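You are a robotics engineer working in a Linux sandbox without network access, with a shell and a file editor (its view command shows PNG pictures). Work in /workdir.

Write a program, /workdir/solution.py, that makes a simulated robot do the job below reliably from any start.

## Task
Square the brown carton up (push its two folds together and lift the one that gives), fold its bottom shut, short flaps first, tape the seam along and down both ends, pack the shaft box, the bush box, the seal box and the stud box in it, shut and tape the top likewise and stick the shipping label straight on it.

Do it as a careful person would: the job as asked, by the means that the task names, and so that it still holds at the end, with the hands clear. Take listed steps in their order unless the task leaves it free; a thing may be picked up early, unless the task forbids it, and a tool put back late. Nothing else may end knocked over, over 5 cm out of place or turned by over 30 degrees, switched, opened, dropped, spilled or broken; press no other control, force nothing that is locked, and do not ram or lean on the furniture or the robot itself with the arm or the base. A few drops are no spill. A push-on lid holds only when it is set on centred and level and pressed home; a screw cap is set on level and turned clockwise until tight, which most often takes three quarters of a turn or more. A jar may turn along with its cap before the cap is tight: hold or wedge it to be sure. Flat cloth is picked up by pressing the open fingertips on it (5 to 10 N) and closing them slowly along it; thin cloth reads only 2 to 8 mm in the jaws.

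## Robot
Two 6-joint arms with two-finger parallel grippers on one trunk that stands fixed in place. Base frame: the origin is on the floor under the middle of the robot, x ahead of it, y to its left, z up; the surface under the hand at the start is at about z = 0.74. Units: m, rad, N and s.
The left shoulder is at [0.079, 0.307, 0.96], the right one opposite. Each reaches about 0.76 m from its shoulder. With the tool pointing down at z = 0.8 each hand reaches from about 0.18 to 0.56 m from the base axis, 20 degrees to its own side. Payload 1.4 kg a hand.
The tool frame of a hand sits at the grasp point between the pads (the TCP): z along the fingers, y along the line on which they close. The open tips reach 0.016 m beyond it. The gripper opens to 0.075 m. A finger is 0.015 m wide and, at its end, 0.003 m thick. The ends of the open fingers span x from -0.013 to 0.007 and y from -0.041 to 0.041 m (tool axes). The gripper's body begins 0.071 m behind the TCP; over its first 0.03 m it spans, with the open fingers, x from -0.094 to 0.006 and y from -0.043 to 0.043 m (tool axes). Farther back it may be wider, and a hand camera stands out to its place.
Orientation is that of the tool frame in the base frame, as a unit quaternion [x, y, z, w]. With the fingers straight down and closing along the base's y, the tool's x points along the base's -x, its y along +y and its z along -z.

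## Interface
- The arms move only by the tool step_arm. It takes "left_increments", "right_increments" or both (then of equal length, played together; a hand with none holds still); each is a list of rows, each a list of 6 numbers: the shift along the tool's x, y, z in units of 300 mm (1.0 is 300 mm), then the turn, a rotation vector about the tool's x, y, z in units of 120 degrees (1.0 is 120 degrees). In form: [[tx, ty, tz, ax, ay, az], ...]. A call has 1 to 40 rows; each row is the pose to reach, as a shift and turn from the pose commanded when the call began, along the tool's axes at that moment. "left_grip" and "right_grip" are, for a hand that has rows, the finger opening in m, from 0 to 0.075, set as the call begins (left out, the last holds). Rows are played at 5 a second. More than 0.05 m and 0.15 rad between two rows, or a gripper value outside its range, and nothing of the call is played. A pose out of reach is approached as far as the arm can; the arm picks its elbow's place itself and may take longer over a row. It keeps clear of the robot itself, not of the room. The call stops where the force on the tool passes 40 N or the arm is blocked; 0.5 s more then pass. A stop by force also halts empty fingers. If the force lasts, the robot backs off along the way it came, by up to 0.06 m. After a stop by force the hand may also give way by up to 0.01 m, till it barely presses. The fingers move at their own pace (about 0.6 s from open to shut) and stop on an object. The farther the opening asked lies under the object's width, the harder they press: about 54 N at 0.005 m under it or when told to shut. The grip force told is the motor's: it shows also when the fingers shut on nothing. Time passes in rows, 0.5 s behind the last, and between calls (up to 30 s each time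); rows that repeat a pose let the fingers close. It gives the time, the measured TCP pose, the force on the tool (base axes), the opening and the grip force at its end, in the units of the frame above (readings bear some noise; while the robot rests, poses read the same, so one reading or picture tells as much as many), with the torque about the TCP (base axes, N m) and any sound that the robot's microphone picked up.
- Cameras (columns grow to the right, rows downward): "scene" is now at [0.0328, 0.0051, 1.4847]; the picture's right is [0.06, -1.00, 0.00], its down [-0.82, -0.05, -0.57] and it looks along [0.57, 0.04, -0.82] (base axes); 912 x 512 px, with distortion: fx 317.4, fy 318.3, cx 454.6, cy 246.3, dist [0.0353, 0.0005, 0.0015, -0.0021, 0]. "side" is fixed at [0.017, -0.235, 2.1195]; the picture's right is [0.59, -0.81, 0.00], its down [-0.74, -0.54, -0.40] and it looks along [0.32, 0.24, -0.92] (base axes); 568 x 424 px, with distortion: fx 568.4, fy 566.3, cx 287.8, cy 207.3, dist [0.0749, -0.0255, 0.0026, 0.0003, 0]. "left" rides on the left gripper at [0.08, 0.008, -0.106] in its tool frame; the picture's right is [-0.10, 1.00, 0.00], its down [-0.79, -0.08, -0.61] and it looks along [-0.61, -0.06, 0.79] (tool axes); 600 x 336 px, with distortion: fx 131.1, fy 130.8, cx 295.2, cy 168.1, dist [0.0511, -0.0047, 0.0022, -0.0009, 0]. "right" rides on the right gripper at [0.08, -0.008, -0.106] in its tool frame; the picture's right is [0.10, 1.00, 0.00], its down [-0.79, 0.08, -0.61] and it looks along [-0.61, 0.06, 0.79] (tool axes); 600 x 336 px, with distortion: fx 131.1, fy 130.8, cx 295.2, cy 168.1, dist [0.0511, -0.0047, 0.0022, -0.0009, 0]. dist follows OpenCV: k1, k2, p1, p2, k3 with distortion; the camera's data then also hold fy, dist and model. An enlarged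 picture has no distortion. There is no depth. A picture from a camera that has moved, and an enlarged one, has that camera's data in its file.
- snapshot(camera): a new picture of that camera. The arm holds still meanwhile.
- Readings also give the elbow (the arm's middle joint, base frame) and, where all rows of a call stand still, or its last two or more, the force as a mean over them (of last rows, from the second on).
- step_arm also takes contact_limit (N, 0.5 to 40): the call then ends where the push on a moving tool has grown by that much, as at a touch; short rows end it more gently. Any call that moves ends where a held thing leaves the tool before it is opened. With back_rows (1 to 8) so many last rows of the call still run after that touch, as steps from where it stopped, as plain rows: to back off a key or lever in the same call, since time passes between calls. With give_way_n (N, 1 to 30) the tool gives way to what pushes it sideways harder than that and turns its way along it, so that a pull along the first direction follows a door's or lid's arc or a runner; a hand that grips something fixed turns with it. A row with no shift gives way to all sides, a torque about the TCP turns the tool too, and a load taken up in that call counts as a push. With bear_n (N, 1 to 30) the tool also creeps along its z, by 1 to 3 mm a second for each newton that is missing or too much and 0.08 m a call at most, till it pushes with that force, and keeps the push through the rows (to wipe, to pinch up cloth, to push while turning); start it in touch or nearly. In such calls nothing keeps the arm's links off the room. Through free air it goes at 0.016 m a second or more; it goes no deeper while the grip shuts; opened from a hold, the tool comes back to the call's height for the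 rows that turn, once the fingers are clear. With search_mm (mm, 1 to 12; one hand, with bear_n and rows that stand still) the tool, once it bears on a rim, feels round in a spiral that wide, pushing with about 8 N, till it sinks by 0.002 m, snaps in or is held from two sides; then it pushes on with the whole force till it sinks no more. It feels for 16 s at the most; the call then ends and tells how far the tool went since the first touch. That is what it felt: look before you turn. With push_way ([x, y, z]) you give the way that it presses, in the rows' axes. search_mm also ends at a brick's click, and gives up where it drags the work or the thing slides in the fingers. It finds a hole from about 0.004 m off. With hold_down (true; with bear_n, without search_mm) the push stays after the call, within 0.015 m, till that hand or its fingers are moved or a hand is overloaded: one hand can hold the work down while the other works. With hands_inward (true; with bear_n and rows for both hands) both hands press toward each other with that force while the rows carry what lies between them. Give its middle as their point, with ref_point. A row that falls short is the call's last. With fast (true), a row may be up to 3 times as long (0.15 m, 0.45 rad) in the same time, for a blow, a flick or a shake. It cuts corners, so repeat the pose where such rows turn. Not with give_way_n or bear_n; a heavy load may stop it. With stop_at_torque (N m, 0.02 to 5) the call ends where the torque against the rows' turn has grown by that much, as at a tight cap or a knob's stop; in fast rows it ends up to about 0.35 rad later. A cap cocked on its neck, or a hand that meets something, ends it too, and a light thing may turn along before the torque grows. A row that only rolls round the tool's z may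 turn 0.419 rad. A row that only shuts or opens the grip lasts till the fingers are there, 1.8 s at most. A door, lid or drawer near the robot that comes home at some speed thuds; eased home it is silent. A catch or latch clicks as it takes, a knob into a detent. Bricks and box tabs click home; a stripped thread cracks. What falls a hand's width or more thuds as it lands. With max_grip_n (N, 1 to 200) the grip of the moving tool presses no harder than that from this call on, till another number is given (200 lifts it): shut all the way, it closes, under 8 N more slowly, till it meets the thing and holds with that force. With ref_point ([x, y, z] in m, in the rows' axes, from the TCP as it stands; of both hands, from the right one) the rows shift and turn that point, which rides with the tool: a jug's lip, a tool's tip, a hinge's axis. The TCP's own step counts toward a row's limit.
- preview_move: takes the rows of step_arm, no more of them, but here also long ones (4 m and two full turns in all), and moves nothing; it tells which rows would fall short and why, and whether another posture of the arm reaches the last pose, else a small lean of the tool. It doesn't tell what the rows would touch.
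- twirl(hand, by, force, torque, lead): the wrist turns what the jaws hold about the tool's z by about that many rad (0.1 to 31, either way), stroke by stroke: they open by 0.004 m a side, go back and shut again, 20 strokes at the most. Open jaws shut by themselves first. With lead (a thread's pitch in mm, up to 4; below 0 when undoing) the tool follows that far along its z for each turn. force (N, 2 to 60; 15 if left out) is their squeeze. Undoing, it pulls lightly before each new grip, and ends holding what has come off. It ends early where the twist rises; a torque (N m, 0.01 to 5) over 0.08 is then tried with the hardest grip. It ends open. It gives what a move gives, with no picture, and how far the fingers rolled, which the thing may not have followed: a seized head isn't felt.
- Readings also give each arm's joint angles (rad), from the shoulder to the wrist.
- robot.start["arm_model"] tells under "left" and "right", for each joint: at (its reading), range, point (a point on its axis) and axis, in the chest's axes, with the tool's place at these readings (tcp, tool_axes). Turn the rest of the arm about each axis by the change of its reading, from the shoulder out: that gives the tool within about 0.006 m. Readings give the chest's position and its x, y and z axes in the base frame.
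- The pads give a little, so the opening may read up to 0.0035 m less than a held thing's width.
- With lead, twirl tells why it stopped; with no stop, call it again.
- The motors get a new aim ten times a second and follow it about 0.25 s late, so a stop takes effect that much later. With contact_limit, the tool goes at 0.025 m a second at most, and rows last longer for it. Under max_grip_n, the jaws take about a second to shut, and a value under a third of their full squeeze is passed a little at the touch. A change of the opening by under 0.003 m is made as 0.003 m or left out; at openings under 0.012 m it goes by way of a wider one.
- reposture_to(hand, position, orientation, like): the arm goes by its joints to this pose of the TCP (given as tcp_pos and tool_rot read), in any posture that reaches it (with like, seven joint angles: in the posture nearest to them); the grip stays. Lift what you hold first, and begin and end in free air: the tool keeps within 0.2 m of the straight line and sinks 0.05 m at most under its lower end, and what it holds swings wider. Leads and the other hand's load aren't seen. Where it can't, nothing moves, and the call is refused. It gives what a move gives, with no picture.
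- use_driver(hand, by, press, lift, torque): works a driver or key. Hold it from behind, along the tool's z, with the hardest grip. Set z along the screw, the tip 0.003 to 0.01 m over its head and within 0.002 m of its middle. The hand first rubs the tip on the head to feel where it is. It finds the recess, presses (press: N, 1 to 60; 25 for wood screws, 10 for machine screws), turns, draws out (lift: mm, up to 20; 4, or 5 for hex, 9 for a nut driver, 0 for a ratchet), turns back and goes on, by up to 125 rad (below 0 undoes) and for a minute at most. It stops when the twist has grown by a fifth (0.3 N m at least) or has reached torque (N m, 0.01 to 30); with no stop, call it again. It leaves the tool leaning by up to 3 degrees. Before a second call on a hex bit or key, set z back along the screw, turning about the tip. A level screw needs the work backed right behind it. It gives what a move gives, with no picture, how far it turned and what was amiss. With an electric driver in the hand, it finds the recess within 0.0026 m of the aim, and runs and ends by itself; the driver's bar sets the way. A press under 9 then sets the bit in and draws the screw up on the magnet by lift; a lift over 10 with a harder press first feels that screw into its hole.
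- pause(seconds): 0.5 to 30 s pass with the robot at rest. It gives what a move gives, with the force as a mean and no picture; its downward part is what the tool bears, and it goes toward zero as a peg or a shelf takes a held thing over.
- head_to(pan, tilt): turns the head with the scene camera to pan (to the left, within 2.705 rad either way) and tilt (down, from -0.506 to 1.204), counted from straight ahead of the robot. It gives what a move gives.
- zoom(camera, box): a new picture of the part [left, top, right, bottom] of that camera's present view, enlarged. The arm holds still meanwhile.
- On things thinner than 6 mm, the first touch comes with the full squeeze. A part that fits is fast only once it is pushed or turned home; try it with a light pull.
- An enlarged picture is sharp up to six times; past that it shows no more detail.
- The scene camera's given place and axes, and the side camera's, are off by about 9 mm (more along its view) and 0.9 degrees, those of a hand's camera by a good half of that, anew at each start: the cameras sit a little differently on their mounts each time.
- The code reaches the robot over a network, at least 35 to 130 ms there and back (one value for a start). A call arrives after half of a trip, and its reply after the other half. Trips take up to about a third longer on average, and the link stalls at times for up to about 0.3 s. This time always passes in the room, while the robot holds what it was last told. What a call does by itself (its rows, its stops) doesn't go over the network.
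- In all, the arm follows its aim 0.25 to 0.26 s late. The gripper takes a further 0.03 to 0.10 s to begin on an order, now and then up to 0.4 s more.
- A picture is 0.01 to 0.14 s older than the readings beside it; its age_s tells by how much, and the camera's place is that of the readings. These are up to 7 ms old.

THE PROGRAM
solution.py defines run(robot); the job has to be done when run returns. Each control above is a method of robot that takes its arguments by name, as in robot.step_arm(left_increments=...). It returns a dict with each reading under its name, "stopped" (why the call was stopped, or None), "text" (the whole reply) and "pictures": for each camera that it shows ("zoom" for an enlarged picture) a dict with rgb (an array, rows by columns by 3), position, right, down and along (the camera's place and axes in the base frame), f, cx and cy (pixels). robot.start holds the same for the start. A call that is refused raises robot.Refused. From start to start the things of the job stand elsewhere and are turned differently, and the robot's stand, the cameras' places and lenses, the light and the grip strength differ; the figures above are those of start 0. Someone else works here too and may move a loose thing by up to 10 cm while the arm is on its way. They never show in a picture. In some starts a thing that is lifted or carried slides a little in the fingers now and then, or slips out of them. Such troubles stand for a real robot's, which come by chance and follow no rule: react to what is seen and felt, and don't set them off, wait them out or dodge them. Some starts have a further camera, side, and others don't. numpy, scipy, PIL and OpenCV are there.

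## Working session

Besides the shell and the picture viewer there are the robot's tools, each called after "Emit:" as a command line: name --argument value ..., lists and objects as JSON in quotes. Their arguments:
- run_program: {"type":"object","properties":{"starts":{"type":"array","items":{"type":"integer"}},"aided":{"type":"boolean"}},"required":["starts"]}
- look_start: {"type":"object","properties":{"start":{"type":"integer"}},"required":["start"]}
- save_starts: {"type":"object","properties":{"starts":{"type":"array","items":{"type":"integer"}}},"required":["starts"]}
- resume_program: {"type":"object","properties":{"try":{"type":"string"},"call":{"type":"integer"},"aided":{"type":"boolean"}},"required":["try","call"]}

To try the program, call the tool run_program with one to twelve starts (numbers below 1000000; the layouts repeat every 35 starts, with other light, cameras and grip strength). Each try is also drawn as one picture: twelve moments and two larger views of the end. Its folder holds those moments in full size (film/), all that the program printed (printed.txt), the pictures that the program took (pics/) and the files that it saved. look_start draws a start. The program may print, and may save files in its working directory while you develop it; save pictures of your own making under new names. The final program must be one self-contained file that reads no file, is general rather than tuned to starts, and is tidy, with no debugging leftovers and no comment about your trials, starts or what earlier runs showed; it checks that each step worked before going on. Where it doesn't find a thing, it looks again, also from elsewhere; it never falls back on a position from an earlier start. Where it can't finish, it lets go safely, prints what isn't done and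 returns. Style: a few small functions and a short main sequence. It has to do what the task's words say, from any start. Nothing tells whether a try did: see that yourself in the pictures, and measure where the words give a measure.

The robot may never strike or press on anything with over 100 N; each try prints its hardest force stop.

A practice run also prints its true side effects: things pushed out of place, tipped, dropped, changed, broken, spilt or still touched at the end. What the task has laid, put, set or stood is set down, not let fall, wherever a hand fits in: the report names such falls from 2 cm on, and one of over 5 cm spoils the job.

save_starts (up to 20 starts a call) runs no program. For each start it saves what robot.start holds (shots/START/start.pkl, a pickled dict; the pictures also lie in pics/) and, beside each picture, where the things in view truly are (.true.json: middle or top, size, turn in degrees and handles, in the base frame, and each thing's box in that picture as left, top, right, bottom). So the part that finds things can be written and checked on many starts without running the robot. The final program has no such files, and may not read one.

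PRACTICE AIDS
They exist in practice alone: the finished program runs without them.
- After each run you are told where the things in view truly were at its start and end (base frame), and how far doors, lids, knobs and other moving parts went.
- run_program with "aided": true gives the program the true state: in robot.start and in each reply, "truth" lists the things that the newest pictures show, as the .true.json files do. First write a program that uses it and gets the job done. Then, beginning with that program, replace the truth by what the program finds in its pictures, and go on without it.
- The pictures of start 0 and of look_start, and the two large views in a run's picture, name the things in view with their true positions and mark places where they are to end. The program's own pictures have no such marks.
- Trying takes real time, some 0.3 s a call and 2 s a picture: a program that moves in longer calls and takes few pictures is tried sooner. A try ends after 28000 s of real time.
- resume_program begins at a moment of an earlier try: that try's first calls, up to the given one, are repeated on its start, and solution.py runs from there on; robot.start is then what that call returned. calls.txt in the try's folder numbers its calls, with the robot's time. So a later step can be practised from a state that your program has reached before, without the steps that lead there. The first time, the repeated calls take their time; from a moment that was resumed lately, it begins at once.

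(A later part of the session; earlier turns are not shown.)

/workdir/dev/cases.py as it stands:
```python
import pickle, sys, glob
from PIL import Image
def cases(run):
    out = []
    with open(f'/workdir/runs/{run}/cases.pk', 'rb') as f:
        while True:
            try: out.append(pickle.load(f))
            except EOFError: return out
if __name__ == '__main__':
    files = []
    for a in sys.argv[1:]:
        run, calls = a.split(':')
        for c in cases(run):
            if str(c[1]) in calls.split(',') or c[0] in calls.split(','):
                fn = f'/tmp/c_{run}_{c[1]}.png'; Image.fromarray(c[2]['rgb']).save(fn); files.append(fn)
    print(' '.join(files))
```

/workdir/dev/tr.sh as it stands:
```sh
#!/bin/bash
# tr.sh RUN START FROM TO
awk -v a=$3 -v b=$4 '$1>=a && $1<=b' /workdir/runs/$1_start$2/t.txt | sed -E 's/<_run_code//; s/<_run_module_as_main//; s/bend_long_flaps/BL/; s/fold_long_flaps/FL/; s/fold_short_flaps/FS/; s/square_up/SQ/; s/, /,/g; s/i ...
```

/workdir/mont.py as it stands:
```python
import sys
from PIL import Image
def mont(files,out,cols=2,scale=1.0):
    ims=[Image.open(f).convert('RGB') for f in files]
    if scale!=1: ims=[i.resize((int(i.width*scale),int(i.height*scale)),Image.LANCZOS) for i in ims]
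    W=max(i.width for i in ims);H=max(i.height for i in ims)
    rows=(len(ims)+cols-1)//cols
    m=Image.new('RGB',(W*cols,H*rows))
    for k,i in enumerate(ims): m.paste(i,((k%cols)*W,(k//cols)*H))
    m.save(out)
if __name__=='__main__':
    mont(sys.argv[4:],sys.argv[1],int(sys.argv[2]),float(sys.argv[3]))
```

```bash
cd /workdir && grep -n "^== \|RETRY\|^carton\|  in " runs/083_start72/o.txt | sed -n '22,75p' | cut -c1-200; dev/tr.sh 083 72 590 760 175
```

```text
282:carton tipped (0.454 -0.003 -3) 0.829 90 off [-1.8 -2.3  0.  -0.5] {} []
292:== 10 packing the shaft box: call 443 t 719 cpu 68 real 2729
294:carton top open (0.455 -0.005 -1) 0.793 90 off [-0.8 -1.   0.  -1.1] {'near': 1, 'left': 1, 'far': 0, 'right': 0} [1, 2, 1, 2]
304:  in shaf [ 31. -58.  33.] 87 1
306:== 11 packing the bush box: call 481 t 788 cpu 72 real 2952
309:carton top open (0.466 -0.005 -2) 0.793 90 off [ 1.6 -1.5  0.  -0.5] {'near': 1, 'left': 1, 'far': 0, 'right': 0} [2, 2, 2, 1]
314:  in shaf [ 31. -58.  33.] 88 0 bush [-24. -67.  31.] 86 90
316:== 12 packing the seal box: call 505 t 827 cpu 75 real 3105
319:carton top open (0.468 -0.009 -2) 0.793 90 off [ 2.6 -1.   0.  -1.3] {'near': 1, 'left': 1, 'far': 0, 'right': 0} [2, 2, 0, 1]
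321:carton top open (0.456 -0.011 12) 0.793 90 off [-0.1  1.4  0.  -0.8] {'near': 1, 'left': 1, 'far': 1, 'right': 0} [2, 1, 2, 2]
323:carton top open (0.454 -0.002 0) 0.793 90 off [ 0.  -1.1  0.  -1. ] {'near': 1, 'left': 1, 'far': 1, 'right': 0} [2, 2, 3, 0]
334:  in shaf [ 27. -58.  33.] 87 0 bush [-27. -67.  31.] 86 90 seal [45. 54. 20.] 86 0
336:== 13 packing the stud box: call 564 t 913 cpu 80 real 3389
339:carton top open (0.456 -0.002 0) 0.793 90 off [-0.6 -1.2  0.  -1. ] {'near': 1, 'left': 1, 'far': -1, 'right': 0} [2, 2, 1, 3]
344:  in shaf [ 29. -57.  32.] 87 0 bush [-25. -66.  31.] 86 90 seal [46. 55. 20.] 86 0 stud [-13.  49.  22.] 87 0
346:== 14 folding the short top flaps: call 588 t 954 cpu 82 real 3535
349:carton top open (0.452 -0.002 1) 0.793 90 off [ 3.1 -0.5  0.  -1. ] {'near': 1, 'left': 1, 'far': -1, 'right': 0} [2, 2, 2, 2]
368:carton top folded (0.498 0.005 7) 0.792 91 off [ 3.6 -0.1  0.  -0.3] {'near': 7, 'left': 84, 'far': -1, 'right': 65} [88, 68, 1, 6]
370:carton top folded (0.449 0.001 1) 0.792 91 off [ 1.5  0.   0.  -0.8] {'near': 7, 'left': 83, 'far': 1, 'right': 65} [87, 68, 3, 5]
384:carton top folded (0.467 0.028 8) 0.792 90 off [ 2.3  0.1  0.  -0.8] {'near': 13, 'left': 84, 'far': 1, 'right': 80} [86, 83, 3, 15]
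385:== 15 folding the long top flaps: call 701 t 1196 cpu 96 real 4583
387:carton top folded (0.467 0.028 8) 0.792 90 off [ 2.6 -0.3  0.  -0.5] {'near': 13, 'left': 84, 'far': 1, 'right': 80} [87, 84, 3, 15]
389:carton top folded (0.505 0.059 65) 0.792 90 off [-1.1 -1.9  0.  -0.6] {'near': 13, 'left': 84, 'far': 1, 'right': 80} [83, 81, 2, 16]
414:carton top folded (0.508 0.056 62) 0.792 91 off [ 0.3  0.6  0.  -0.8] {'near': 15, 'left': 83, 'far': 8, 'right': 78} [84, 81, 10, 17]
416:carton top folded (0.510 0.023 73) 0.792 91 off [ 0.4 -0.8  0.  -1.1] {'near': 15, 'left': 83, 'far': 8, 'right': 78} [35, 80, 10, 16]
419:carton top folded (0.509 0.058 66) 0.792 90 off [-0.8 -1.2  0.  -0.6] {'near': 13, 'left': 83, 'far': 9, 'right': 79} [81, 80, 10, 15]
443:carton top folded (0.513 0.056 63) 0.792 90 off [ 0.6  0.6  0.  -0.9] {'near': 14, 'left': 83, 'far': 9, 'right': 78} [84, 80, 10, 16]
445:carton top folded (0.512 0.025 74) 0.792 90 off [-0.4  0.5  0.  -0.9] {'near': 14, 'left': 83, 'far': 9, 'right': 78} [83, 80, 10, 16]
447:carton top folded (0.508 0.061 66) 0.792 90 off [-0.8 -0.7  0.  -0.4] {'near': 12, 'left': 83, 'far': 8, 'right': 78} [81, 80, 11, 14]
471:carton top folded (0.512 0.060 62) 0.792 90 off [-0.1  0.3  0.  -0.3] {'near': 14, 'left': 83, 'far': 9, 'right': 78} [84, 81, 10, 17]
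473:carton top folded (0.508 0.027 75) 0.792 90 off [-1.1  0.4  0.  -0.9] {'near': 14, 'left': 83, 'far': 9, 'right': 78} [81, 79, 10, 16]
475:carton top folded (0.510 0.060 66) 0.792 90 off [-0.9 -1.3  0.  -0.3] {'near': 12, 'left': 83, 'far': 9, 'right': 78} [81, 80, 10, 15]
476:RETRY 935 the long flaps would not stay down None
478:carton top folded (0.509 0.058 66) 0.792 90 off [-0.8 -0.1  0.  -0.4] {'near': 12, 'left': 83, 'far': 9, 'right': 78} [83, 80, 9, 15]
502:carton top folded (0.512 0.058 63) 0.792 90 off [ 0.3  0.5  0.  -0.7] {'near': 15, 'left': 83, 'far': 9, 'right': 78} [83, 80, 10, 17]
504:carton top folded (0.511 0.026 75) 0.792 90 off [-0.4 -0.1  0.  -0.8] {'near': 14, 'left': 83, 'far': 9, 'right': 78} [82, 80, 9, 16]
506:carton top folded (0.510 0.060 66) 0.792 90 off [-0.3 -1.1  0.  -0.4] {'near': 12, 'left': 83, 'far': 9, 'right': 78} [81, 80, 10, 15]
530:carton top folded (0.516 0.058 63) 0.792 90 off [ 0.5  0.4  0.  -0.4] {'near': 15, 'left': 83, 'far': 9, 'right': 78} [84, 81, 10, 17]
532:carton top folded (0.518 0.025 75) 0.792 90 off [-1.4 -0.6  0.  -0.6] {'near': 14, 'left': 83, 'far': 9, 'right': 78} [81, 79, 10, 16]
534:carton top folded (0.510 0.062 67) 0.792 90 off [-0.7 -1.3  0.  -0.6] {'near': 12, 'left': 83, 'far': 9, 'right': 78} [81, 80, 11, 14]
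558:carton top folded (0.517 0.058 64) 0.792 90 off [-0.3  0.3  0.  -0.3] {'near': 14, 'left': 83, 'far': 9, 'right': 78} [84, 79, 10, 17]
559:RETRY 1125 the long flaps would not stay down None
561:carton top folded (0.517 0.058 64) 0.792 90 off [-0.6 -0.   0.  -0.3] {'near': 14, 'left': 83, 'far': 9, 'right': 78} [83, 80, 9, 17]
585:carton top folded (0.526 0.055 61) 0.792 90 off [-0.5  0.7  0.  -0.5] {'near': 14, 'left': 83, 'far': 9, 'right': 78} [83, 81, 10, 17]
587:carton top folded (0.523 0.022 75) 0.792 90 off [-1.5 -1.2  0.  -0.8] {'near': 14, 'left': 83, 'far': 9, 'right': 78} [81, 79, 10, 16]
589:carton top folded (0.512 0.061 67) 0.792 90 off [-0.9 -1.6  0.  -0.6] {'near': 13, 'left': 83, 'far': 9, 'right': 78} [81, 81, 10, 15]
613:carton top folded (0.519 0.058 64) 0.792 90 off [-0.3  0.2  0.  -0.3] {'near': 14, 'left': 83, 'far': 9, 'right': 78} [83, 80, 10, 17]
637:carton top folded (0.527 0.056 61) 0.792 90 off [ 0.   0.2  0.  -0.3] {'near': 14, 'left': 83, 'far': 9, 'right': 78} [84, 80, 10, 17]
639:carton top folded (0.527 0.021 76) 0.792 90 off [-0.8 -1.   0.  -1. ] {'near': 14, 'left': 83, 'far': 9, 'right': 78} [83, 80, 11, 16]
642:carton top folded (0.512 0.061 68) 0.792 90 off [-1.4 -1.6  0.  -0.4] {'near': 12, 'left': 83, 'far': 9, 'right': 79} [81, 80, 10, 15]
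656:== 16 taping the top: call 1316 t 2047 cpu 160 real 8435
662:carton top ajar (0.510 0.060 67) 0.792 90 off [ 0.1 -1.1  0.  -0.2] {'near': 12, 'left': 83, 'far': 9, 'right': 79} [83, 80, 9, 15]
701:RETRY 1380 the roller missed the carton None
710:carton top ajar (0.301 0.587 142) 0.837 90 off [-15.5  42.4   0.   89.5] {'near': -44, 'left': 83, 'far': -3, 'right': 63} [57, 89, 40, 62]
590 961 travel<retire<sightings C[452,-2,793]/1/1  L[-237,640,243]F[0,0,1]o43
592 967 travel<bend_short_flaps<FS C[453,-2,793]/1/1 bbf=90 bw=90 fbf=90 lbf=90 L[4,167,165]F[0,0,0]o0
593 973 travel<bend_short_flaps<FS C[452,-2,793]/1/1 bw=90 lbf=90 rbf=90 R[25,-172,167]F[0,1,-1]o0
594 974 track<bend_short_flaps<FS C[452,-2,793]/1/1 bw=90 lbf=90 rbf=90 L[6,143,163]F[0,0,1]o0 R[25,-146,163]F[0,0,1]o0
596 975 track<bend<bend_short_flaps C[452,-2,793]/1/1 bw=90 lbf=90 rbf=90 L[5,129,168]F[0,0,0]o0 R[26,-130,167]F[0,0,1]o0
597 976 track<bend<bend_short_flaps C[452,-2,793]/1/1 bw=90 lbf=90 ltf=6 rbf=90 rtf=4 L[7,120,164]F[0,-1,1]o0 R[26,-117,165]F[0,1,1]o0
598 977 track<bend<bend_short_flaps C[452,-2,793]/1/1 bw=90 lbf=90 ltf=15 rbf=90 rtf=11 L[7,107,163]F[0,-4,-1]o0 R[27,-108,162]F[0,3,0]o0
600 978 track<bend<bend_short_flaps C[452,-2,793]/1/0 bw=90 lbf=90 ltf=34 rbf=90 rtf=27 L[5,86,157]F[0,-5,-1]o0 R[28,-88,161]F[0,4,-2]o0
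601 979 track<bend<bend_short_flaps C[452,-2,793]/1/1 bw=90 lbf=90 ltf=48 rbf=90 rtf=43 L[4,73,148]F[0,-5,-2]o0 R[28,-70,150]F[0,4,-3]o0
602 980 track<bend<bend_short_flaps C[452,-2,793]/1/1 bw=90 lbf=90 ltf=65 rbf=90 rtf=58 L[4,61,136]F[0,-6,-4]o0 R[28,-60,138]F[0,4,-4]o0
604 981 track<bend<bend_short_flaps C[452,-2,793]/1/0 bw=90 lbf=90 ltf=82 rbf=90 rtf=78 L[2,47,121]F[0,-4,-4]o0 R[28,-51,119]F[0,3,-4]o0
605 982 track<bend<bend_short_flaps C[452,-2,793]/1/0 bw=90 lbf=90 ltf=95 rbf=90 rtf=92 L[2,44,104]F[0,-2,-4]o0 R[28,-49,104]F[0,1,-4]o0
606 983 track<bend<bend_short_flaps C[452,-2,793]/1/0 bw=90 fbf=90 lbf=90 ltf=110 rbf=90 rtf=102 L[2,48,85]F[0,0,-4]o0 R[28,-50,93]F[0,0,-4]o0
608 985 track<bend<bend_short_flaps C[452,-3,793]/1/0 bbf=90 fbf=90 lbf=90 ltf=123 rbf=90 rtf=103 L[7,55,68]F[0,1,-3]o0 R[28,-51,92]F[-1,-1,-3]o0
609 986 track<bend<bend_short_flaps C[452,-3,793]/1/0 bbf=90 fbf=90 lbf=90 ltf=137 rbf=90 rtf=103 L[6,66,54]F[0,2,-2]o0 R[28,-53,92]F[-1,-1,-2]o0
610 987 track<bend<bend_short_flaps C[452,-3,793]/1/0 bbf=90 fbf=90 lbf=90 ltf=137 rbf=90 rtf=102 L[10,65,51]F[0,4,-3]o0 R[27,-53,94]F[-1,-2,-2]o0
612 988 track<bend<bend_short_flaps C[452,-3,793]/1/0 bbf=90 fbf=90 lbf=90 ltf=137 rbf=90 rtf=102 L[12,69,53]F[0,6,-5]o0 R[27,-54,93]F[-1,-2,-2]o0
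613 989 track<bend<bend_short_flaps C[452,-3,793]/1/0 bbf=90 fbf=90 lbf=90 ltf=137 rbf=90 rtf=102 L[10,70,53]F[0,7,-7]o0 R[27,-54,93]F[-1,-2,-2]o0
614 990 track<bend<bend_short_flaps C[453,-2,793]/1/0 bbf=90 fbf=90 lbf=90 ltf=137 rbf=90 rtf=103 L[9,69,51]F[0,9,-9]o0 R[26,-55,92]F[-1,-2,-1]o0
616 1020 bend_short_flaps<FS<attempt C[452,-2,792]/1/0 bbf=90 fbf=90 lbf=90 ltf=137 rbf=90 rtf=103 L[9,69,51]F[0,9,-9]o0 R[27,-55,92]F[-1,-2,-1]o0
617 1025 leave<bend_short_flaps C[452,-1,792]/1/0 bw=90 fbf=90 ltf=84 rbf=90 rtf=103 L[5,140,183]F[0,0,2]o0
619 1032 travel<take_flap<bend_short_flaps C[450,-1,792]/1/0 bbf=90 bw=90 fbf=90 ltf=84 rbf=90 rtf=103 L[-84,18,207]F[0,-1,0]o70
620 1033 track<take_flap<bend_short_flaps C[450,-1,792]/1/0 bbf=90 bw=90 fbf=90 ltf=84 rbf=90 rtf=103 L[-84,17,196]F[0,-2,-1]o70
622 1034 track<take_flap<bend_short_flaps C[450,-1,792]/1/0 bbf=90 bw=90 fbf=90 ltf=84 rbf=90 rtf=103 L[-84,16,169]F[0,-1,-1]o70
623 1036 grip<take_flap<bend_short_flaps C[449,5,792]/7/0 bbf=90 btf=-3 bw=90 fbf=90 ltf=84 rbf=90 rtf=106 L[-84,15,170]F[0,1,0]o32 shaf[485,-53,772]/92/0 bush[432,-67,770]/-8
624 1038 track<bend_short_flaps<FS C[448,3,792]/8/0 bbf=90 btf=6 bw=90 fbf=90 ltf=84 rbf=90 rtf=106 L[-79,16,167]F[2,1,0]o32 seal[492,58,760]/91/0 stud[432,49,761]/93/0
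626 1039 track<bend_short_flaps<FS C[449,3,794]/8/1 bbf=90 btf=14 bw=90 fbf=90 ltf=84 rbf=90 rtf=107 L[-69,17,165]F[4,2,-1]o32 shaf[486,-54,773]/93/1 bush[433,-68,772]/-87/89 
627 1040 track<bend_short_flaps<FS C[486,5,792]/11/0 bbf=90 btf=12 bw=90 fbf=90 ltf=84 rbf=90 rtf=105 L[-79,20,162]F[3,2,-2]o32 shaf[525,-51,772]/95/0 bush[473,-67,770]/-85/90
628 1042 track<bend_short_flaps<FS C[489,5,792]/9/0 bbf=90 btf=14 bw=90 fbf=90 ltf=83 rbf=90 rtf=105 L[-80,22,160]F[4,0,-4]o32 shaf[527,-52,772]/94/0 bush[475,-67,770]/-86/90 
630 1043 track<bend_short_flaps<FS C[489,5,792]/9/0 bbf=90 btf=14 bw=90 fbf=90 ltf=83 rbf=90 rtf=105 L[-80,21,159]F[4,-2,-5]o32
631 1054 bend_short_flaps<FS<attempt C[489,4,792]/9/0 bbf=90 btf=14 bw=90 fbf=90 ltf=83 rbf=90 rtf=105 L[-80,21,160]F[4,-2,-5]o32 R[-19,-62,92]F[-1,-2,-1]o0
632 1057 leave<bend_short_flaps C[500,4,796]/7/3 bbf=90 btf=20 bw=89 lbf=90 ltf=84 rtf=80 R[-44,-141,183]F[0,-1,2]o0 shaf[534,-55,775]/91/3 bush[481,-67,775]/-89/87 seal[543,5
634 1059 track<bend_short_flaps<FS C[499,4,792]/7/0 bbf=90 btf=23 bw=89 lbf=90 ltf=85 rtf=81 L[-70,19,163]F[-2,-1,-4]o6 shaf[534,-54,772]/91/0 bush[480,-67,770]/-89/90 seal[54
635 1061 track<bend_short_flaps<FS C[500,5,793]/7/0 bbf=90 btf=19 bw=89 lbf=90 ltf=85 rtf=80 L[-75,19,164]F[-6,1,-4]o3 shaf[535,-53,773]/91/1 bush[482,-66,771]/-89/90
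636 1062 grip<leave_flap<bend_short_flaps C[499,4,792]/7/0 bbf=90 btf=7 bw=89 lbf=90 ltf=84 rtf=65 L[-96,20,174]F[-3,-2,-7]o49
638 1064 shift<leave_flap<bend_short_flaps C[499,4,792]/7/0 bbf=90 btf=7 bw=89 lbf=90 ltf=84 rtf=65 L[-88,20,192]F[0,0,0]o50
639 1065 track<leave_flap<bend_short_flaps C[499,4,792]/7/0 bbf=90 btf=7 bw=89 ltf=84 rbf=90 rtf=65 L[-81,19,208]F[0,0,0]o50
640 1070 travel<retire<FS C[498,5,792]/7/0 bbf=90 btf=7 bw=89 fbf=90 ltf=84 rbf=90 rtf=65 L[-212,660,241]F[0,0,1]o50
641 1076 travel<retire<FS C[498,5,792]/7/0  R[-375,-592,241]F[0,0,1]o0
643 1082 travel<take_flap<swing_to C[500,5,792]/7/0 bbf=90 btf=7 bw=89 fbf=90 lbf=90 ltf=84 rtf=65 L[84,48,208]F[0,-1,0]o70
644 1083 track<take_flap<swing_to C[500,5,792]/7/0 bbf=90 btf=7 bw=89 fbf=90 lbf=90 ltf=84 rtf=65 L[85,47,196]F[0,-1,-1]o70
645 1084 track<take_flap<swing_to C[500,5,792]/7/0 bbf=90 btf=7 bw=89 fbf=90 lbf=90 ltf=84 rtf=65 L[87,45,166]F[0,-1,-1]o70
646 1086 grip<take_flap<swing_to C[502,5,792]/7/0 bbf=90 btf=7 bw=89 fbf=90 lbf=90 ltf=84 rtf=65 L[83,45,165]F[0,-1,0]o3 seal[544,59,760]/89/0 stud[484,51,761]/92/0
647 1087 track<swing_to<on_bench C[502,5,792]/7/0 bbf=90 btf=7 bw=89 fbf=90 ftf=3 lbf=90 ltf=84 rtf=65 L[81,44,166]F[-1,0,0]o3
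648 1088 track<swing_to<on_bench C[499,5,792]/6/0 bbf=90 btf=7 bw=89 fbf=90 ftf=4 lbf=90 ltf=84 rtf=65 L[79,45,166]F[-3,1,1]o3 shaf[533,-53,772]/91/0 bush[479,-65,770]/-89/90 
649 1089 track<swing_to<on_bench C[477,5,792]/4/0 bbf=90 btf=7 bw=89 fbf=90 ftf=2 lbf=90 ltf=84 rtf=65 L[81,43,166]F[-3,0,1]o3 shaf[508,-55,772]/88/0 bush[454,-65,770]/-92/90 
650 1090 track<swing_to<on_bench C[466,2,792]/3/0 bbf=90 btf=7 bw=89 fbf=90 lbf=90 ltf=84 rtf=65 L[80,43,166]F[-3,0,1]o3 shaf[495,-58,772]/87/0 bush[441,-67,770]/-93/90 seal[5
651 1091 track<swing_to<on_bench C[453,1,792]/1/0 bbf=90 btf=7 bw=89 fbf=90 lbf=90 ltf=84 rtf=65 L[81,42,166]F[-3,0,2]o3 shaf[480,-61,772]/85/0 bush[425,-68,770]/-95/90 seal[4
652 1092 track<swing_to<on_bench C[450,1,793]/1/0 bbf=90 btf=7 bw=89 fbf=90 lbf=90 ltf=84 rtf=65 L[82,44,166]F[-2,0,2]o3 shaf[477,-60,772]/85/0 bush[423,-67,770]/-95/90 seal[4
653 1093 grip<leave_flap<swing_to C[451,1,792]/1/0 bbf=90 btf=7 bw=89 fbf=90 lbf=90 ltf=83 rtf=65 L[72,41,168]F[0,-1,1]o50
654 1094 shift<leave_flap<swing_to C[451,1,792]/1/0 bbf=90 btf=7 bw=89 fbf=90 lbf=90 ltf=83 rtf=65 L[70,42,181]F[0,0,1]o50
655 1096 track<leave_flap<swing_to C[449,1,792]/1/0 btf=7 bw=89 fbf=90 lbf=90 ltf=83 rtf=65 L[85,42,221]F[0,0,0]o50
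657 1099 travel<bend_short_flaps<FS C[451,1,792]/1/0 bbf=90 btf=7 bw=89 fbf=90 lbf=90 ltf=83 rtf=65 L[0,72,158]F[0,0,1]o0
658 1104 travel<bend_short_flaps<FS C[449,1,792]/1/0 btf=7 bw=89 lbf=90 ltf=83 rbf=90 rtf=65 R[25,-90,169]F[0,1,-1]o0
659 1105 track<bend_short_flaps<FS C[449,1,792]/1/0 btf=7 bw=89 lbf=90 ltf=83 rbf=90 rtf=65 L[4,63,140]F[0,0,-1]o0 R[25,-75,150]F[0,1,-1]o0
661 1106 track<bend<bend_short_flaps C[449,1,792]/1/0 btf=7 bw=89 lbf=90 ltf=83 rbf=90 rtf=65 L[1,60,121]F[0,0,0]o0 R[25,-65,136]F[0,1,-1]o0
662 1107 track<bend<bend_short_flaps C[449,1,792]/1/0 btf=7 bw=89 lbf=90 ltf=83 rbf=90 rtf=70 L[1,58,120]F[0,0,1]o0 R[26,-58,125]F[0,1,-2]o0
663 1108 track<bend<bend_short_flaps C[449,1,792]/1/0 btf=7 bw=89 lbf=90 ltf=88 rbf=90 rtf=87 L[3,55,112]F[0,-1,-1]o0 R[26,-54,109]F[1,1,-3]o0
665 1109 track<bend<bend_short_flaps C[449,1,792]/1/0 btf=7 bw=89 lbf=90 ltf=106 rbf=90 rtf=100 L[3,54,91]F[0,-1,-2]o0 R[26,-54,96]F[1,1,-3]o0
666 1110 track<bend<bend_short_flaps C[449,1,792]/1/0 bbf=90 fbf=90 lbf=90 ltf=118 rbf=90 rtf=102 L[6,53,75]F[0,0,-2]o0 R[26,-54,94]F[1,1,-3]o0
667 1111 track<bend<bend_short_flaps C[449,1,792]/1/0 bbf=90 fbf=90 lbf=90 ltf=133 rbf=90 rtf=102 L[4,65,61]F[0,1,-2]o0 R[26,-54,94]F[1,1,-4]o0
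669 1113 track<bend<bend_short_flaps C[449,1,792]/1/0 bbf=90 fbf=90 lbf=90 ltf=137 rbf=90 rtf=103 L[8,65,52]F[0,3,-3]o0 R[26,-54,92]F[1,1,-3]o0
670 1114 track<bend<bend_short_flaps C[449,1,792]/1/0 bbf=90 fbf=90 lbf=90 ltf=137 rbf=90 rtf=105 L[5,66,52]F[0,5,-5]o0 R[27,-53,91]F[0,0,-2]o0
671 1114 track<bend<bend_short_flaps C[449,1,792]/1/0 bbf=90 fbf=90 lbf=90 ltf=137 rbf=90 rtf=105 L[9,67,51]F[0,7,-6]o0 R[26,-55,91]F[0,0,-1]o0
673 1116 track<bend<bend_short_flaps C[449,24,792]/0/0 bbf=90 bw=89 fbf=90 lbf=90 ltf=137 rbf=90 rtf=106 L[1,62,45]F[0,7,-7]o0 R[27,-76,96]F[0,0,-2]o0 shaf[477,-38,772]/84/0 b
674 1146 bend_short_flaps<FS<attempt C[449,24,792]/1/0 bbf=90 bw=89 fbf=90 lbf=90 ltf=137 rbf=90 rtf=104 L[1,62,45]F[0,7,-6]o0 R[27,-74,96]F[0,-1,-2]o0
675 1150 leave<bend_short_flaps C[449,24,792]/1/0 btf=7 bw=89 fbf=90 ltf=84 rbf=90 rtf=104 L[2,118,184]F[0,0,1]o0
678 1154 travel<take_flap<bend_short_flaps C[447,24,792]/0/0 bbf=90 btf=7 bw=89 fbf=90 ltf=84 rbf=90 rtf=103 L[-76,7,211]F[0,1,1]o70
679 1155 track<take_flap<bend_short_flaps C[447,24,792]/0/0 bbf=90 btf=7 bw=89 fbf=90 ltf=84 rbf=90 rtf=103 L[-77,7,201]F[0,-1,0]o70
681 1156 track<take_flap<bend_short_flaps C[447,24,792]/0/0 bbf=90 btf=7 bw=89 fbf=90 ltf=84 rbf=90 rtf=103 L[-80,6,176]F[0,0,0]o70
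682 1158 grip<take_flap<bend_short_flaps C[442,31,792]/7/0 bbf=90 bw=89 fbf=90 ltf=84 rbf=90 rtf=106 L[-80,6,177]F[1,0,-1]o34 shaf[478,-31,772]/89/0 bush[424,-41,770]/-90/90 s
683 1159 track<bend_short_flaps<FS C[441,30,792]/7/0 bbf=90 btf=11 bw=89 fbf=90 ltf=84 rbf=90 rtf=106 L[-73,6,175]F[2,1,-1]o33 seal[491,77,761]/86/1 stud[428,74,762]/88/1
685 1161 track<bend_short_flaps<FS C[451,29,794]/6/1 bbf=90 btf=15 bw=89 fbf=90 ltf=84 rbf=90 rtf=104 L[-66,6,170]F[3,1,-1]o34 shaf[485,-34,773]/89/0 bush[432,-43,771]/-91/90 
686 1162 track<bend_short_flaps<FS C[461,27,792]/5/0 bbf=90 btf=19 bw=90 fbf=90 ltf=84 rbf=90 rtf=103 L[-61,8,164]F[4,0,-2]o34 shaf[495,-36,772]/88/0 bush[441,-45,770]/-91/90 
687 1164 track<bend_short_flaps<FS C[462,26,792]/5/0 bbf=90 btf=28 bw=90 fbf=90 ltf=85 rbf=90 rtf=103 L[-52,9,158]F[4,-1,-3]o34 seal[516,72,760]/85/0 stud[453,70,761]/87/0
689 1165 track<bend_short_flaps<FS C[462,26,792]/5/0 bbf=90 btf=29 bw=90 fbf=90 ltf=85 rbf=90 rtf=103 L[-52,8,158]F[4,-2,-4]o34
690 1175 bend_short_flaps<FS<attempt C[462,27,792]/5/0 bbf=90 btf=29 bw=90 fbf=90 ltf=85 rbf=90 rtf=103 L[-51,7,158]F[4,-1,-4]o34 R[8,-77,98]F[0,-1,-2]o0
691 1179 leave<bend_short_flaps C[464,26,792]/5/0 bbf=90 btf=30 bw=90 lbf=90 ltf=85 rtf=85 R[-8,-142,182]F[0,-1,2]o0
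693 1180 track<bend_short_flaps<FS C[466,26,792]/6/0 bbf=90 btf=23 bw=90 lbf=90 ltf=84 rtf=84 L[-59,8,163]F[3,0,-3]o34 shaf[497,-37,772]/89/0 bush[443,-47,770]/-91/90
694 1182 track<bend_short_flaps<FS C[468,28,792]/8/0 bbf=90 btf=14 bw=90 lbf=90 ltf=84 rtf=80 L[-69,8,169]F[2,3,-2]o34 shaf[503,-34,772]/91/0 bush[450,-45,770]/-88/90 seal[518
695 1183 grip<leave_flap<bend_short_flaps C[468,28,792]/8/0 bbf=90 btf=14 bw=90 lbf=90 ltf=84 rtf=80 L[-60,14,159]F[0,1,-1]o51
697 1185 shift<leave_flap<bend_short_flaps C[468,28,792]/8/0 bbf=90 btf=14 bw=90 lbf=90 ltf=84 rtf=80 L[-53,12,175]F[0,0,0]o50
698 1186 track<leave_flap<bend_short_flaps C[468,28,792]/8/0 bbf=90 btf=13 bw=90 ltf=84 rbf=90 rtf=80 L[-49,9,212]F[0,0,0]o50
699 1191 travel<retire<FS C[467,28,792]/8/0 bbf=90 btf=13 bw=90 fbf=90 ltf=84 rbf=90 rtf=80 L[-181,635,241]F[0,0,2]o50
700 1196 travel<retire<FS C[467,28,792]/8/0  R[-352,-618,239]F[0,0,2]o0
703 1204 travel<take_flap<swing_to C[469,28,792]/8/0 bbf=90 btf=13 bw=90 fbf=90 lbf=90 ltf=84 rtf=80 L[84,49,204]F[0,0,0]o69
704 1205 track<take_flap<swing_to C[469,28,792]/8/0 bbf=90 btf=13 bw=90 fbf=90 lbf=90 ltf=84 rtf=80 L[86,48,192]F[0,0,0]o69
705 1206 track<take_flap<swing_to C[469,28,792]/8/0 bbf=90 btf=13 bw=90 fbf=90 lbf=90 ltf=84 rtf=80 L[85,48,166]F[0,-1,-1]o69
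706 1208 grip<take_flap<swing_to C[471,28,792]/8/0 bbf=90 btf=13 bw=90 fbf=90 ftf=2 lbf=90 ltf=84 rtf=80 L[82,48,165]F[0,-1,-1]o3
707 1209 track<swing_to<FL C[481,32,792]/17/0 bbf=90 btf=13 bw=90 fbf=90 ftf=5 lbf=90 ltf=84 rtf=80 L[82,49,166]F[0,1,0]o3 shaf[524,-23,772]/100/0 bush[474,-44,770]/-79/90 sea
708 1211 track<swing_to<FL C[488,41,792]/30/0 bbf=90 btf=13 bw=90 fbf=90 ftf=4 lbf=90 ltf=84 rtf=80 L[82,48,166]F[0,1,0]o3 shaf[542,-4,772]/113/0 bush[497,-35,770]/-66/90 seal
709 1212 track<swing_to<FL C[501,54,792]/44/0 bbf=90 btf=13 bw=90 fbf=90 ftf=4 lbf=90 ltf=84 rtf=80 L[79,47,166]F[-1,1,0]o3 shaf[564,24,772]/127/0 bush[528,-17,770]/-52/90 sea
710 1214 track<swing_to<FL C[495,49,792]/53/0 bbf=90 btf=13 bw=90 fbf=90 ftf=3 lbf=90 ltf=84 rtf=80 L[83,48,166]F[1,0,-1]o3 shaf[562,29,772]/136/0 bush[533,-17,770]/-43/90 sea
711 1215 track<swing_to<FL C[505,59,792]/65/0 bbf=90 btf=13 bw=90 fbf=90 ftf=4 lbf=90 ltf=84 rtf=80 L[82,47,165]F[2,-1,-2]o3 shaf[575,53,772]/148/0 bush[556,2,770]/-31/90 seal
712 1216 track<swing_to<FL C[505,59,792]/65/0 bbf=90 btf=13 bw=90 fbf=90 ftf=4 lbf=90 ltf=84 rtf=80 L[82,47,164]F[2,-2,-2]o3
713 1218 grip<leave_flap<swing_to C[505,59,792]/65/0 bbf=90 btf=13 bw=90 fbf=90 lbf=90 ltf=84 rtf=80 L[91,49,161]F[1,-1,-1]o50
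714 1218 shift<leave_flap<swing_to C[505,59,792]/65/0 bbf=90 btf=13 bw=90 fbf=90 lbf=90 ltf=84 rtf=80 L[92,51,177]F[0,1,1]o50
715 1220 track<leave_flap<swing_to C[505,59,792]/65/0 bbf=90 btf=13 bw=90 fbf=90 lbf=90 ltf=84 rtf=80 L[86,47,213]F[0,1,1]o50
716 1220 track<leave_flap<swing_to C[505,59,792]/65/0 bbf=90 btf=13 bw=90 fbf=90 lbf=90 ltf=84 rtf=80 L[84,45,217]F[0,1,1]o50
718 1227 travel<BL<FL C[504,58,792]/65/0 bbf=90 btf=13 bw=90 ltf=84 rbf=90 rtf=80 R[-103,-1,175]F[-1,1,1]o40
719 1231 travel<BL<FL C[504,58,792]/65/0 bbf=90 btf=13 bw=90 fbf=90 ltf=84 rtf=80 L[119,-1,173]F[0,0,0]o0
720 1232 track<BL<FL C[504,58,792]/65/0 bbf=90 btf=13 bw=90 fbf=90 ltf=84 rtf=80 R[-90,-1,148]F[0,0,0]o40
721 1233 track<BL<FL C[504,58,792]/65/0 bbf=90 btf=13 bw=90 fbf=90 ltf=84 rtf=80 L[99,1,167]F[0,0,1]o0
722 1234 track<bend<BL C[504,58,792]/65/0 bbf=90 btf=13 bw=90 fbf=90 ltf=84 rtf=80 L[93,-1,170]F[0,0,1]o0 R[-80,5,138]F[1,0,0]o40
724 1235 track<bend<BL C[504,58,792]/65/0 bbf=90 btf=14 bw=90 fbf=90 ftf=7 ltf=84 rtf=80 L[81,-1,170]F[-3,0,1]o0 R[-74,1,146]F[3,-1,-1]o40
725 1236 track<bend<BL C[504,58,792]/65/0 bbf=90 btf=14 bw=90 fbf=90 ftf=14 ltf=84 rtf=80 L[72,0,169]F[-7,-1,-2]o0 R[-73,-1,148]F[5,-1,-2]o40
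726 1237 track<bend<BL C[504,54,792]/64/0 bbf=90 btf=14 bw=90 fbf=90 ftf=14 ltf=84 rtf=80 L[69,-2,165]F[-10,-2,-5]o0 R[-74,0,142]F[5,-1,-2]o40 shaf[574,48,772]/147/0 bush[555,
728 1238 track<bend<BL C[504,50,792]/63/0 bbf=90 btf=14 bw=90 fbf=90 ftf=14 ltf=83 rtf=80 L[66,-2,165]F[-12,-3,-8]o0 R[-76,0,134]F[6,0,-2]o40 shaf[574,43,772]/146/0 bush[553,-
729 1240 track<bend<BL C[504,50,792]/63/0 bbf=90 btf=14 bw=90 fbf=90 ftf=15 ltf=83 rtf=80 L[67,-4,161]F[-12,-2,-7]o0 R[-75,0,136]F[7,0,-2]o40
730 1240 track<bend<BL C[504,50,792]/63/0 bbf=90 btf=15 bw=90 fbf=90 ftf=15 ltf=83 rtf=80 L[66,-3,160]F[-12,-2,-8]o0 R[-74,1,137]F[8,0,-1]o40
732 1242 track<bend<BL C[504,50,792]/63/0 bbf=90 btf=15 bw=90 fbf=90 ftf=15 ltf=83 rtf=80 L[66,-3,160]F[-12,-2,-8]o0 R[-74,1,137]F[8,0,-1]o40
733 1242 track<bend<BL C[504,50,792]/63/0 bbf=90 btf=16 bw=90 fbf=90 ftf=16 ltf=83 rtf=81 L[66,-3,160]F[-12,-2,-9]o0 R[-72,0,140]F[9,0,-1]o40
734 1243 track<bend<BL C[504,50,792]/63/0 bbf=90 btf=16 bw=90 fbf=90 ftf=16 ltf=83 rtf=81 L[65,-3,160]F[-12,-2,-9]o0 R[-72,0,140]F[10,1,-2]o40
736 1244 track<bend<BL C[504,50,792]/63/0 bbf=90 btf=16 bw=90 fbf=90 ftf=17 ltf=83 rtf=81 L[65,-3,159]F[-12,-2,-9]o0 R[-71,0,142]F[11,1,-2]o40
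737 1245 track<bend<BL C[504,50,792]/63/0 bbf=90 btf=17 bw=90 fbf=90 ftf=17 ltf=83 rtf=81 L[64,-4,158]F[-12,-2,-10]o0 R[-70,0,142]F[10,1,-2]o40
738 1246 track<bend<BL C[504,50,792]/63/0 bbf=90 btf=18 bw=90 fbf=90 ftf=18 ltf=83 rtf=82 L[65,-4,156]F[-12,-2,-10]o0 R[-71,1,143]F[10,1,-3]o40
740 1247 track<bend<BL C[504,50,792]/63/0 bbf=90 btf=18 bw=90 fbf=90 ftf=18 ltf=83 rtf=82 L[64,-5,154]F[-12,-2,-9]o0 R[-70,0,143]F[10,1,-3]o40
741 1248 track<bend<BL C[504,50,792]/63/0 bbf=90 btf=19 bw=90 fbf=90 ftf=19 ltf=83 rtf=82 L[64,-5,154]F[-12,-2,-10]o0 R[-70,0,143]F[9,1,-3]o40
742 1249 track<bend<BL C[504,50,792]/63/0 bbf=90 btf=19 bw=90 fbf=90 ftf=20 ltf=83 rtf=82 L[63,-5,153]F[-12,-2,-10]o0 R[-69,2,143]F[9,1,-3]o40
744 1250 track<bend<BL C[504,50,792]/63/0 bbf=90 btf=20 bw=90 fbf=90 ftf=20 ltf=83 rtf=83 L[63,-4,152]F[-12,-2,-10]o0 R[-68,2,144]F[9,1,-3]o40
745 1251 track<bend<BL C[504,50,792]/63/0 bbf=90 btf=21 bw=90 fbf=90 ftf=21 ltf=83 rtf=83 L[63,-5,152]F[-12,-2,-11]o0 R[-69,3,143]F[8,0,-3]o40
746 1252 track<bend<BL C[504,50,792]/63/0 bbf=90 btf=21 bw=90 fbf=90 ftf=22 ltf=83 rtf=83 L[63,-6,150]F[-12,-2,-10]o0 R[-68,3,143]F[7,0,-3]o40
748 1254 BL<FL<attempt C[505,51,792]/63/0 bbf=90 btf=22 bw=90 fbf=90 ftf=16 lbf=90 ltf=84 rtf=83 L[79,-6,116]F[-7,-2,-14]o0
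749 1255 track<BL<FL C[504,50,792]/63/0 btf=15 bw=90 fbf=90 ftf=16 lbf=90 ltf=84 rtf=81 R[-77,4,168]F[-2,0,1]o40
750 1256 track<bend<BL C[504,50,792]/63/0 btf=15 bw=90 fbf=90 ftf=15 lbf=90 ltf=84 rtf=81 L[80,-4,116]F[-7,-1,-12]o0 R[-69,0,175]F[-1,0,0]o40
752 1257 track<bend<BL C[500,40,792]/64/0 btf=15 bw=90 fbf=90 ftf=13 lbf=90 ltf=83 rtf=80 L[78,-3,116]F[-13,-1,-12]o0 R[-67,4,167]F[3,0,-1]o40 shaf[570,35,772]/147/0 bush[550,
753 1258 track<bend<BL C[500,40,792]/64/0 btf=16 bw=90 fbf=90 ftf=13 lbf=90 ltf=83 rtf=81 L[78,-3,116]F[-13,-1,-13]o0 R[-66,3,166]F[5,-1,-2]o40
754 1259 track<bend<BL C[500,40,792]/64/0 btf=16 bw=90 fbf=90 ftf=13 lbf=90 ltf=83 rtf=81 L[78,-3,116]F[-13,-1,-13]o0 R[-64,3,167]F[7,-1,-2]o40
756 1262 BL<FL<attempt C[501,43,792]/65/0 bbf=90 btf=20 bw=90 fbf=90 ftf=12 lbf=90 ltf=84 rtf=81 R[-100,22,103]F[14,-1,-25]o40 shaf[572,38,772]/148/0 bush[553,-13,770]/-32/90
757 1267 BL<FL<attempt C[502,43,792]/65/0 bbf=90 btf=27 bw=89 fbf=90 ftf=12 lbf=90 ltf=86 rtf=83 L[76,-5,116]F[-13,-1,-13]o0 R[-88,22,98]F[12,-1,-22]o40
758 1271 BL<FL<attempt C[508,56,792]/62/0 bbf=90 btf=15 bw=89 fbf=90 ftf=8 ltf=83 rtf=78 L[86,8,188]F[0,0,0]o0 R[-89,1,185]F[-2,0,1]o40 shaf[579,49,772]/144/0 bush[556,-1,770]
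759 1275 travel<retire<FL C[508,56,792]/62/0 bbf=90 btf=15 bw=89 ftf=8 lbf=90 ltf=83 rtf=78 L[367,539,241]F[0,0,1]o0
760 1280 travel<retire<FL C[508,56,792]/62/0  R[-751,-50,244]F[0,0,0]o40
```

```bash
cd /workdir && f=$(python3 dev/cases.py 083_start72:621,625,629,633,684,692) && python3 mont.py v/a.png 2 0.8 $f; for s in 71 73 78 86 90 67 72; do echo $s $(grep "grip<take_flap<bend_short" runs/083_start$s/t.txt | sed -E 's/, /,/g' | cut -c1-150 | sed -E 's/grip<take_flap<bend_short_flaps//; s/[a-z]bf=[0-9]+ //g'); done
```

```text
71 580 1009 C[457,-1,792]/-2/0 bw=92 ltf=84 rtf=98 L[-85,13,169]F[0,0,0]o3
73 564 924 C[435,-1,792]/2/0 btf=-3 bw=92 ltf=83 rtf=100 L[-84,19,166]F[0,-2,-2]o3
78 615 946 C[448,90,792]/8/0 bw=92 ltf=83 rtf=101 L[-90,13,169]F[0,-1,-1]o3
86 533 872 C[457,-9,792]/10/0 bw=92 ltf=84 rtf=102 L[-80,16,168]F[1,2,0]o34 shaf[493,-51,772]/-83/0
90 692 1087 C[475,31,792]/6/0 bw=92 ltf=83 rtf=101 L[-88,16,171]F[0,-1,-1]o3
67 616 946 C[463,78,792]/8/0 bw=92 ltf=83 rtf=108 L[-85,16,169]F[1,-3,-2]o3
72 623 1036 C[449,5,792]/7/0 btf=-3 bw=90 ltf=84 rtf=106 L[-84,15,170]F[0,1,0]o32 shaf[485,-53,772]/ 682 1158 C[442,31,792]/7/0 bw=89 ltf=84 rtf=106 L[-80,6,177]F[1,0,-1]o34 shaf[478,-31,772]/89/0 b
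```

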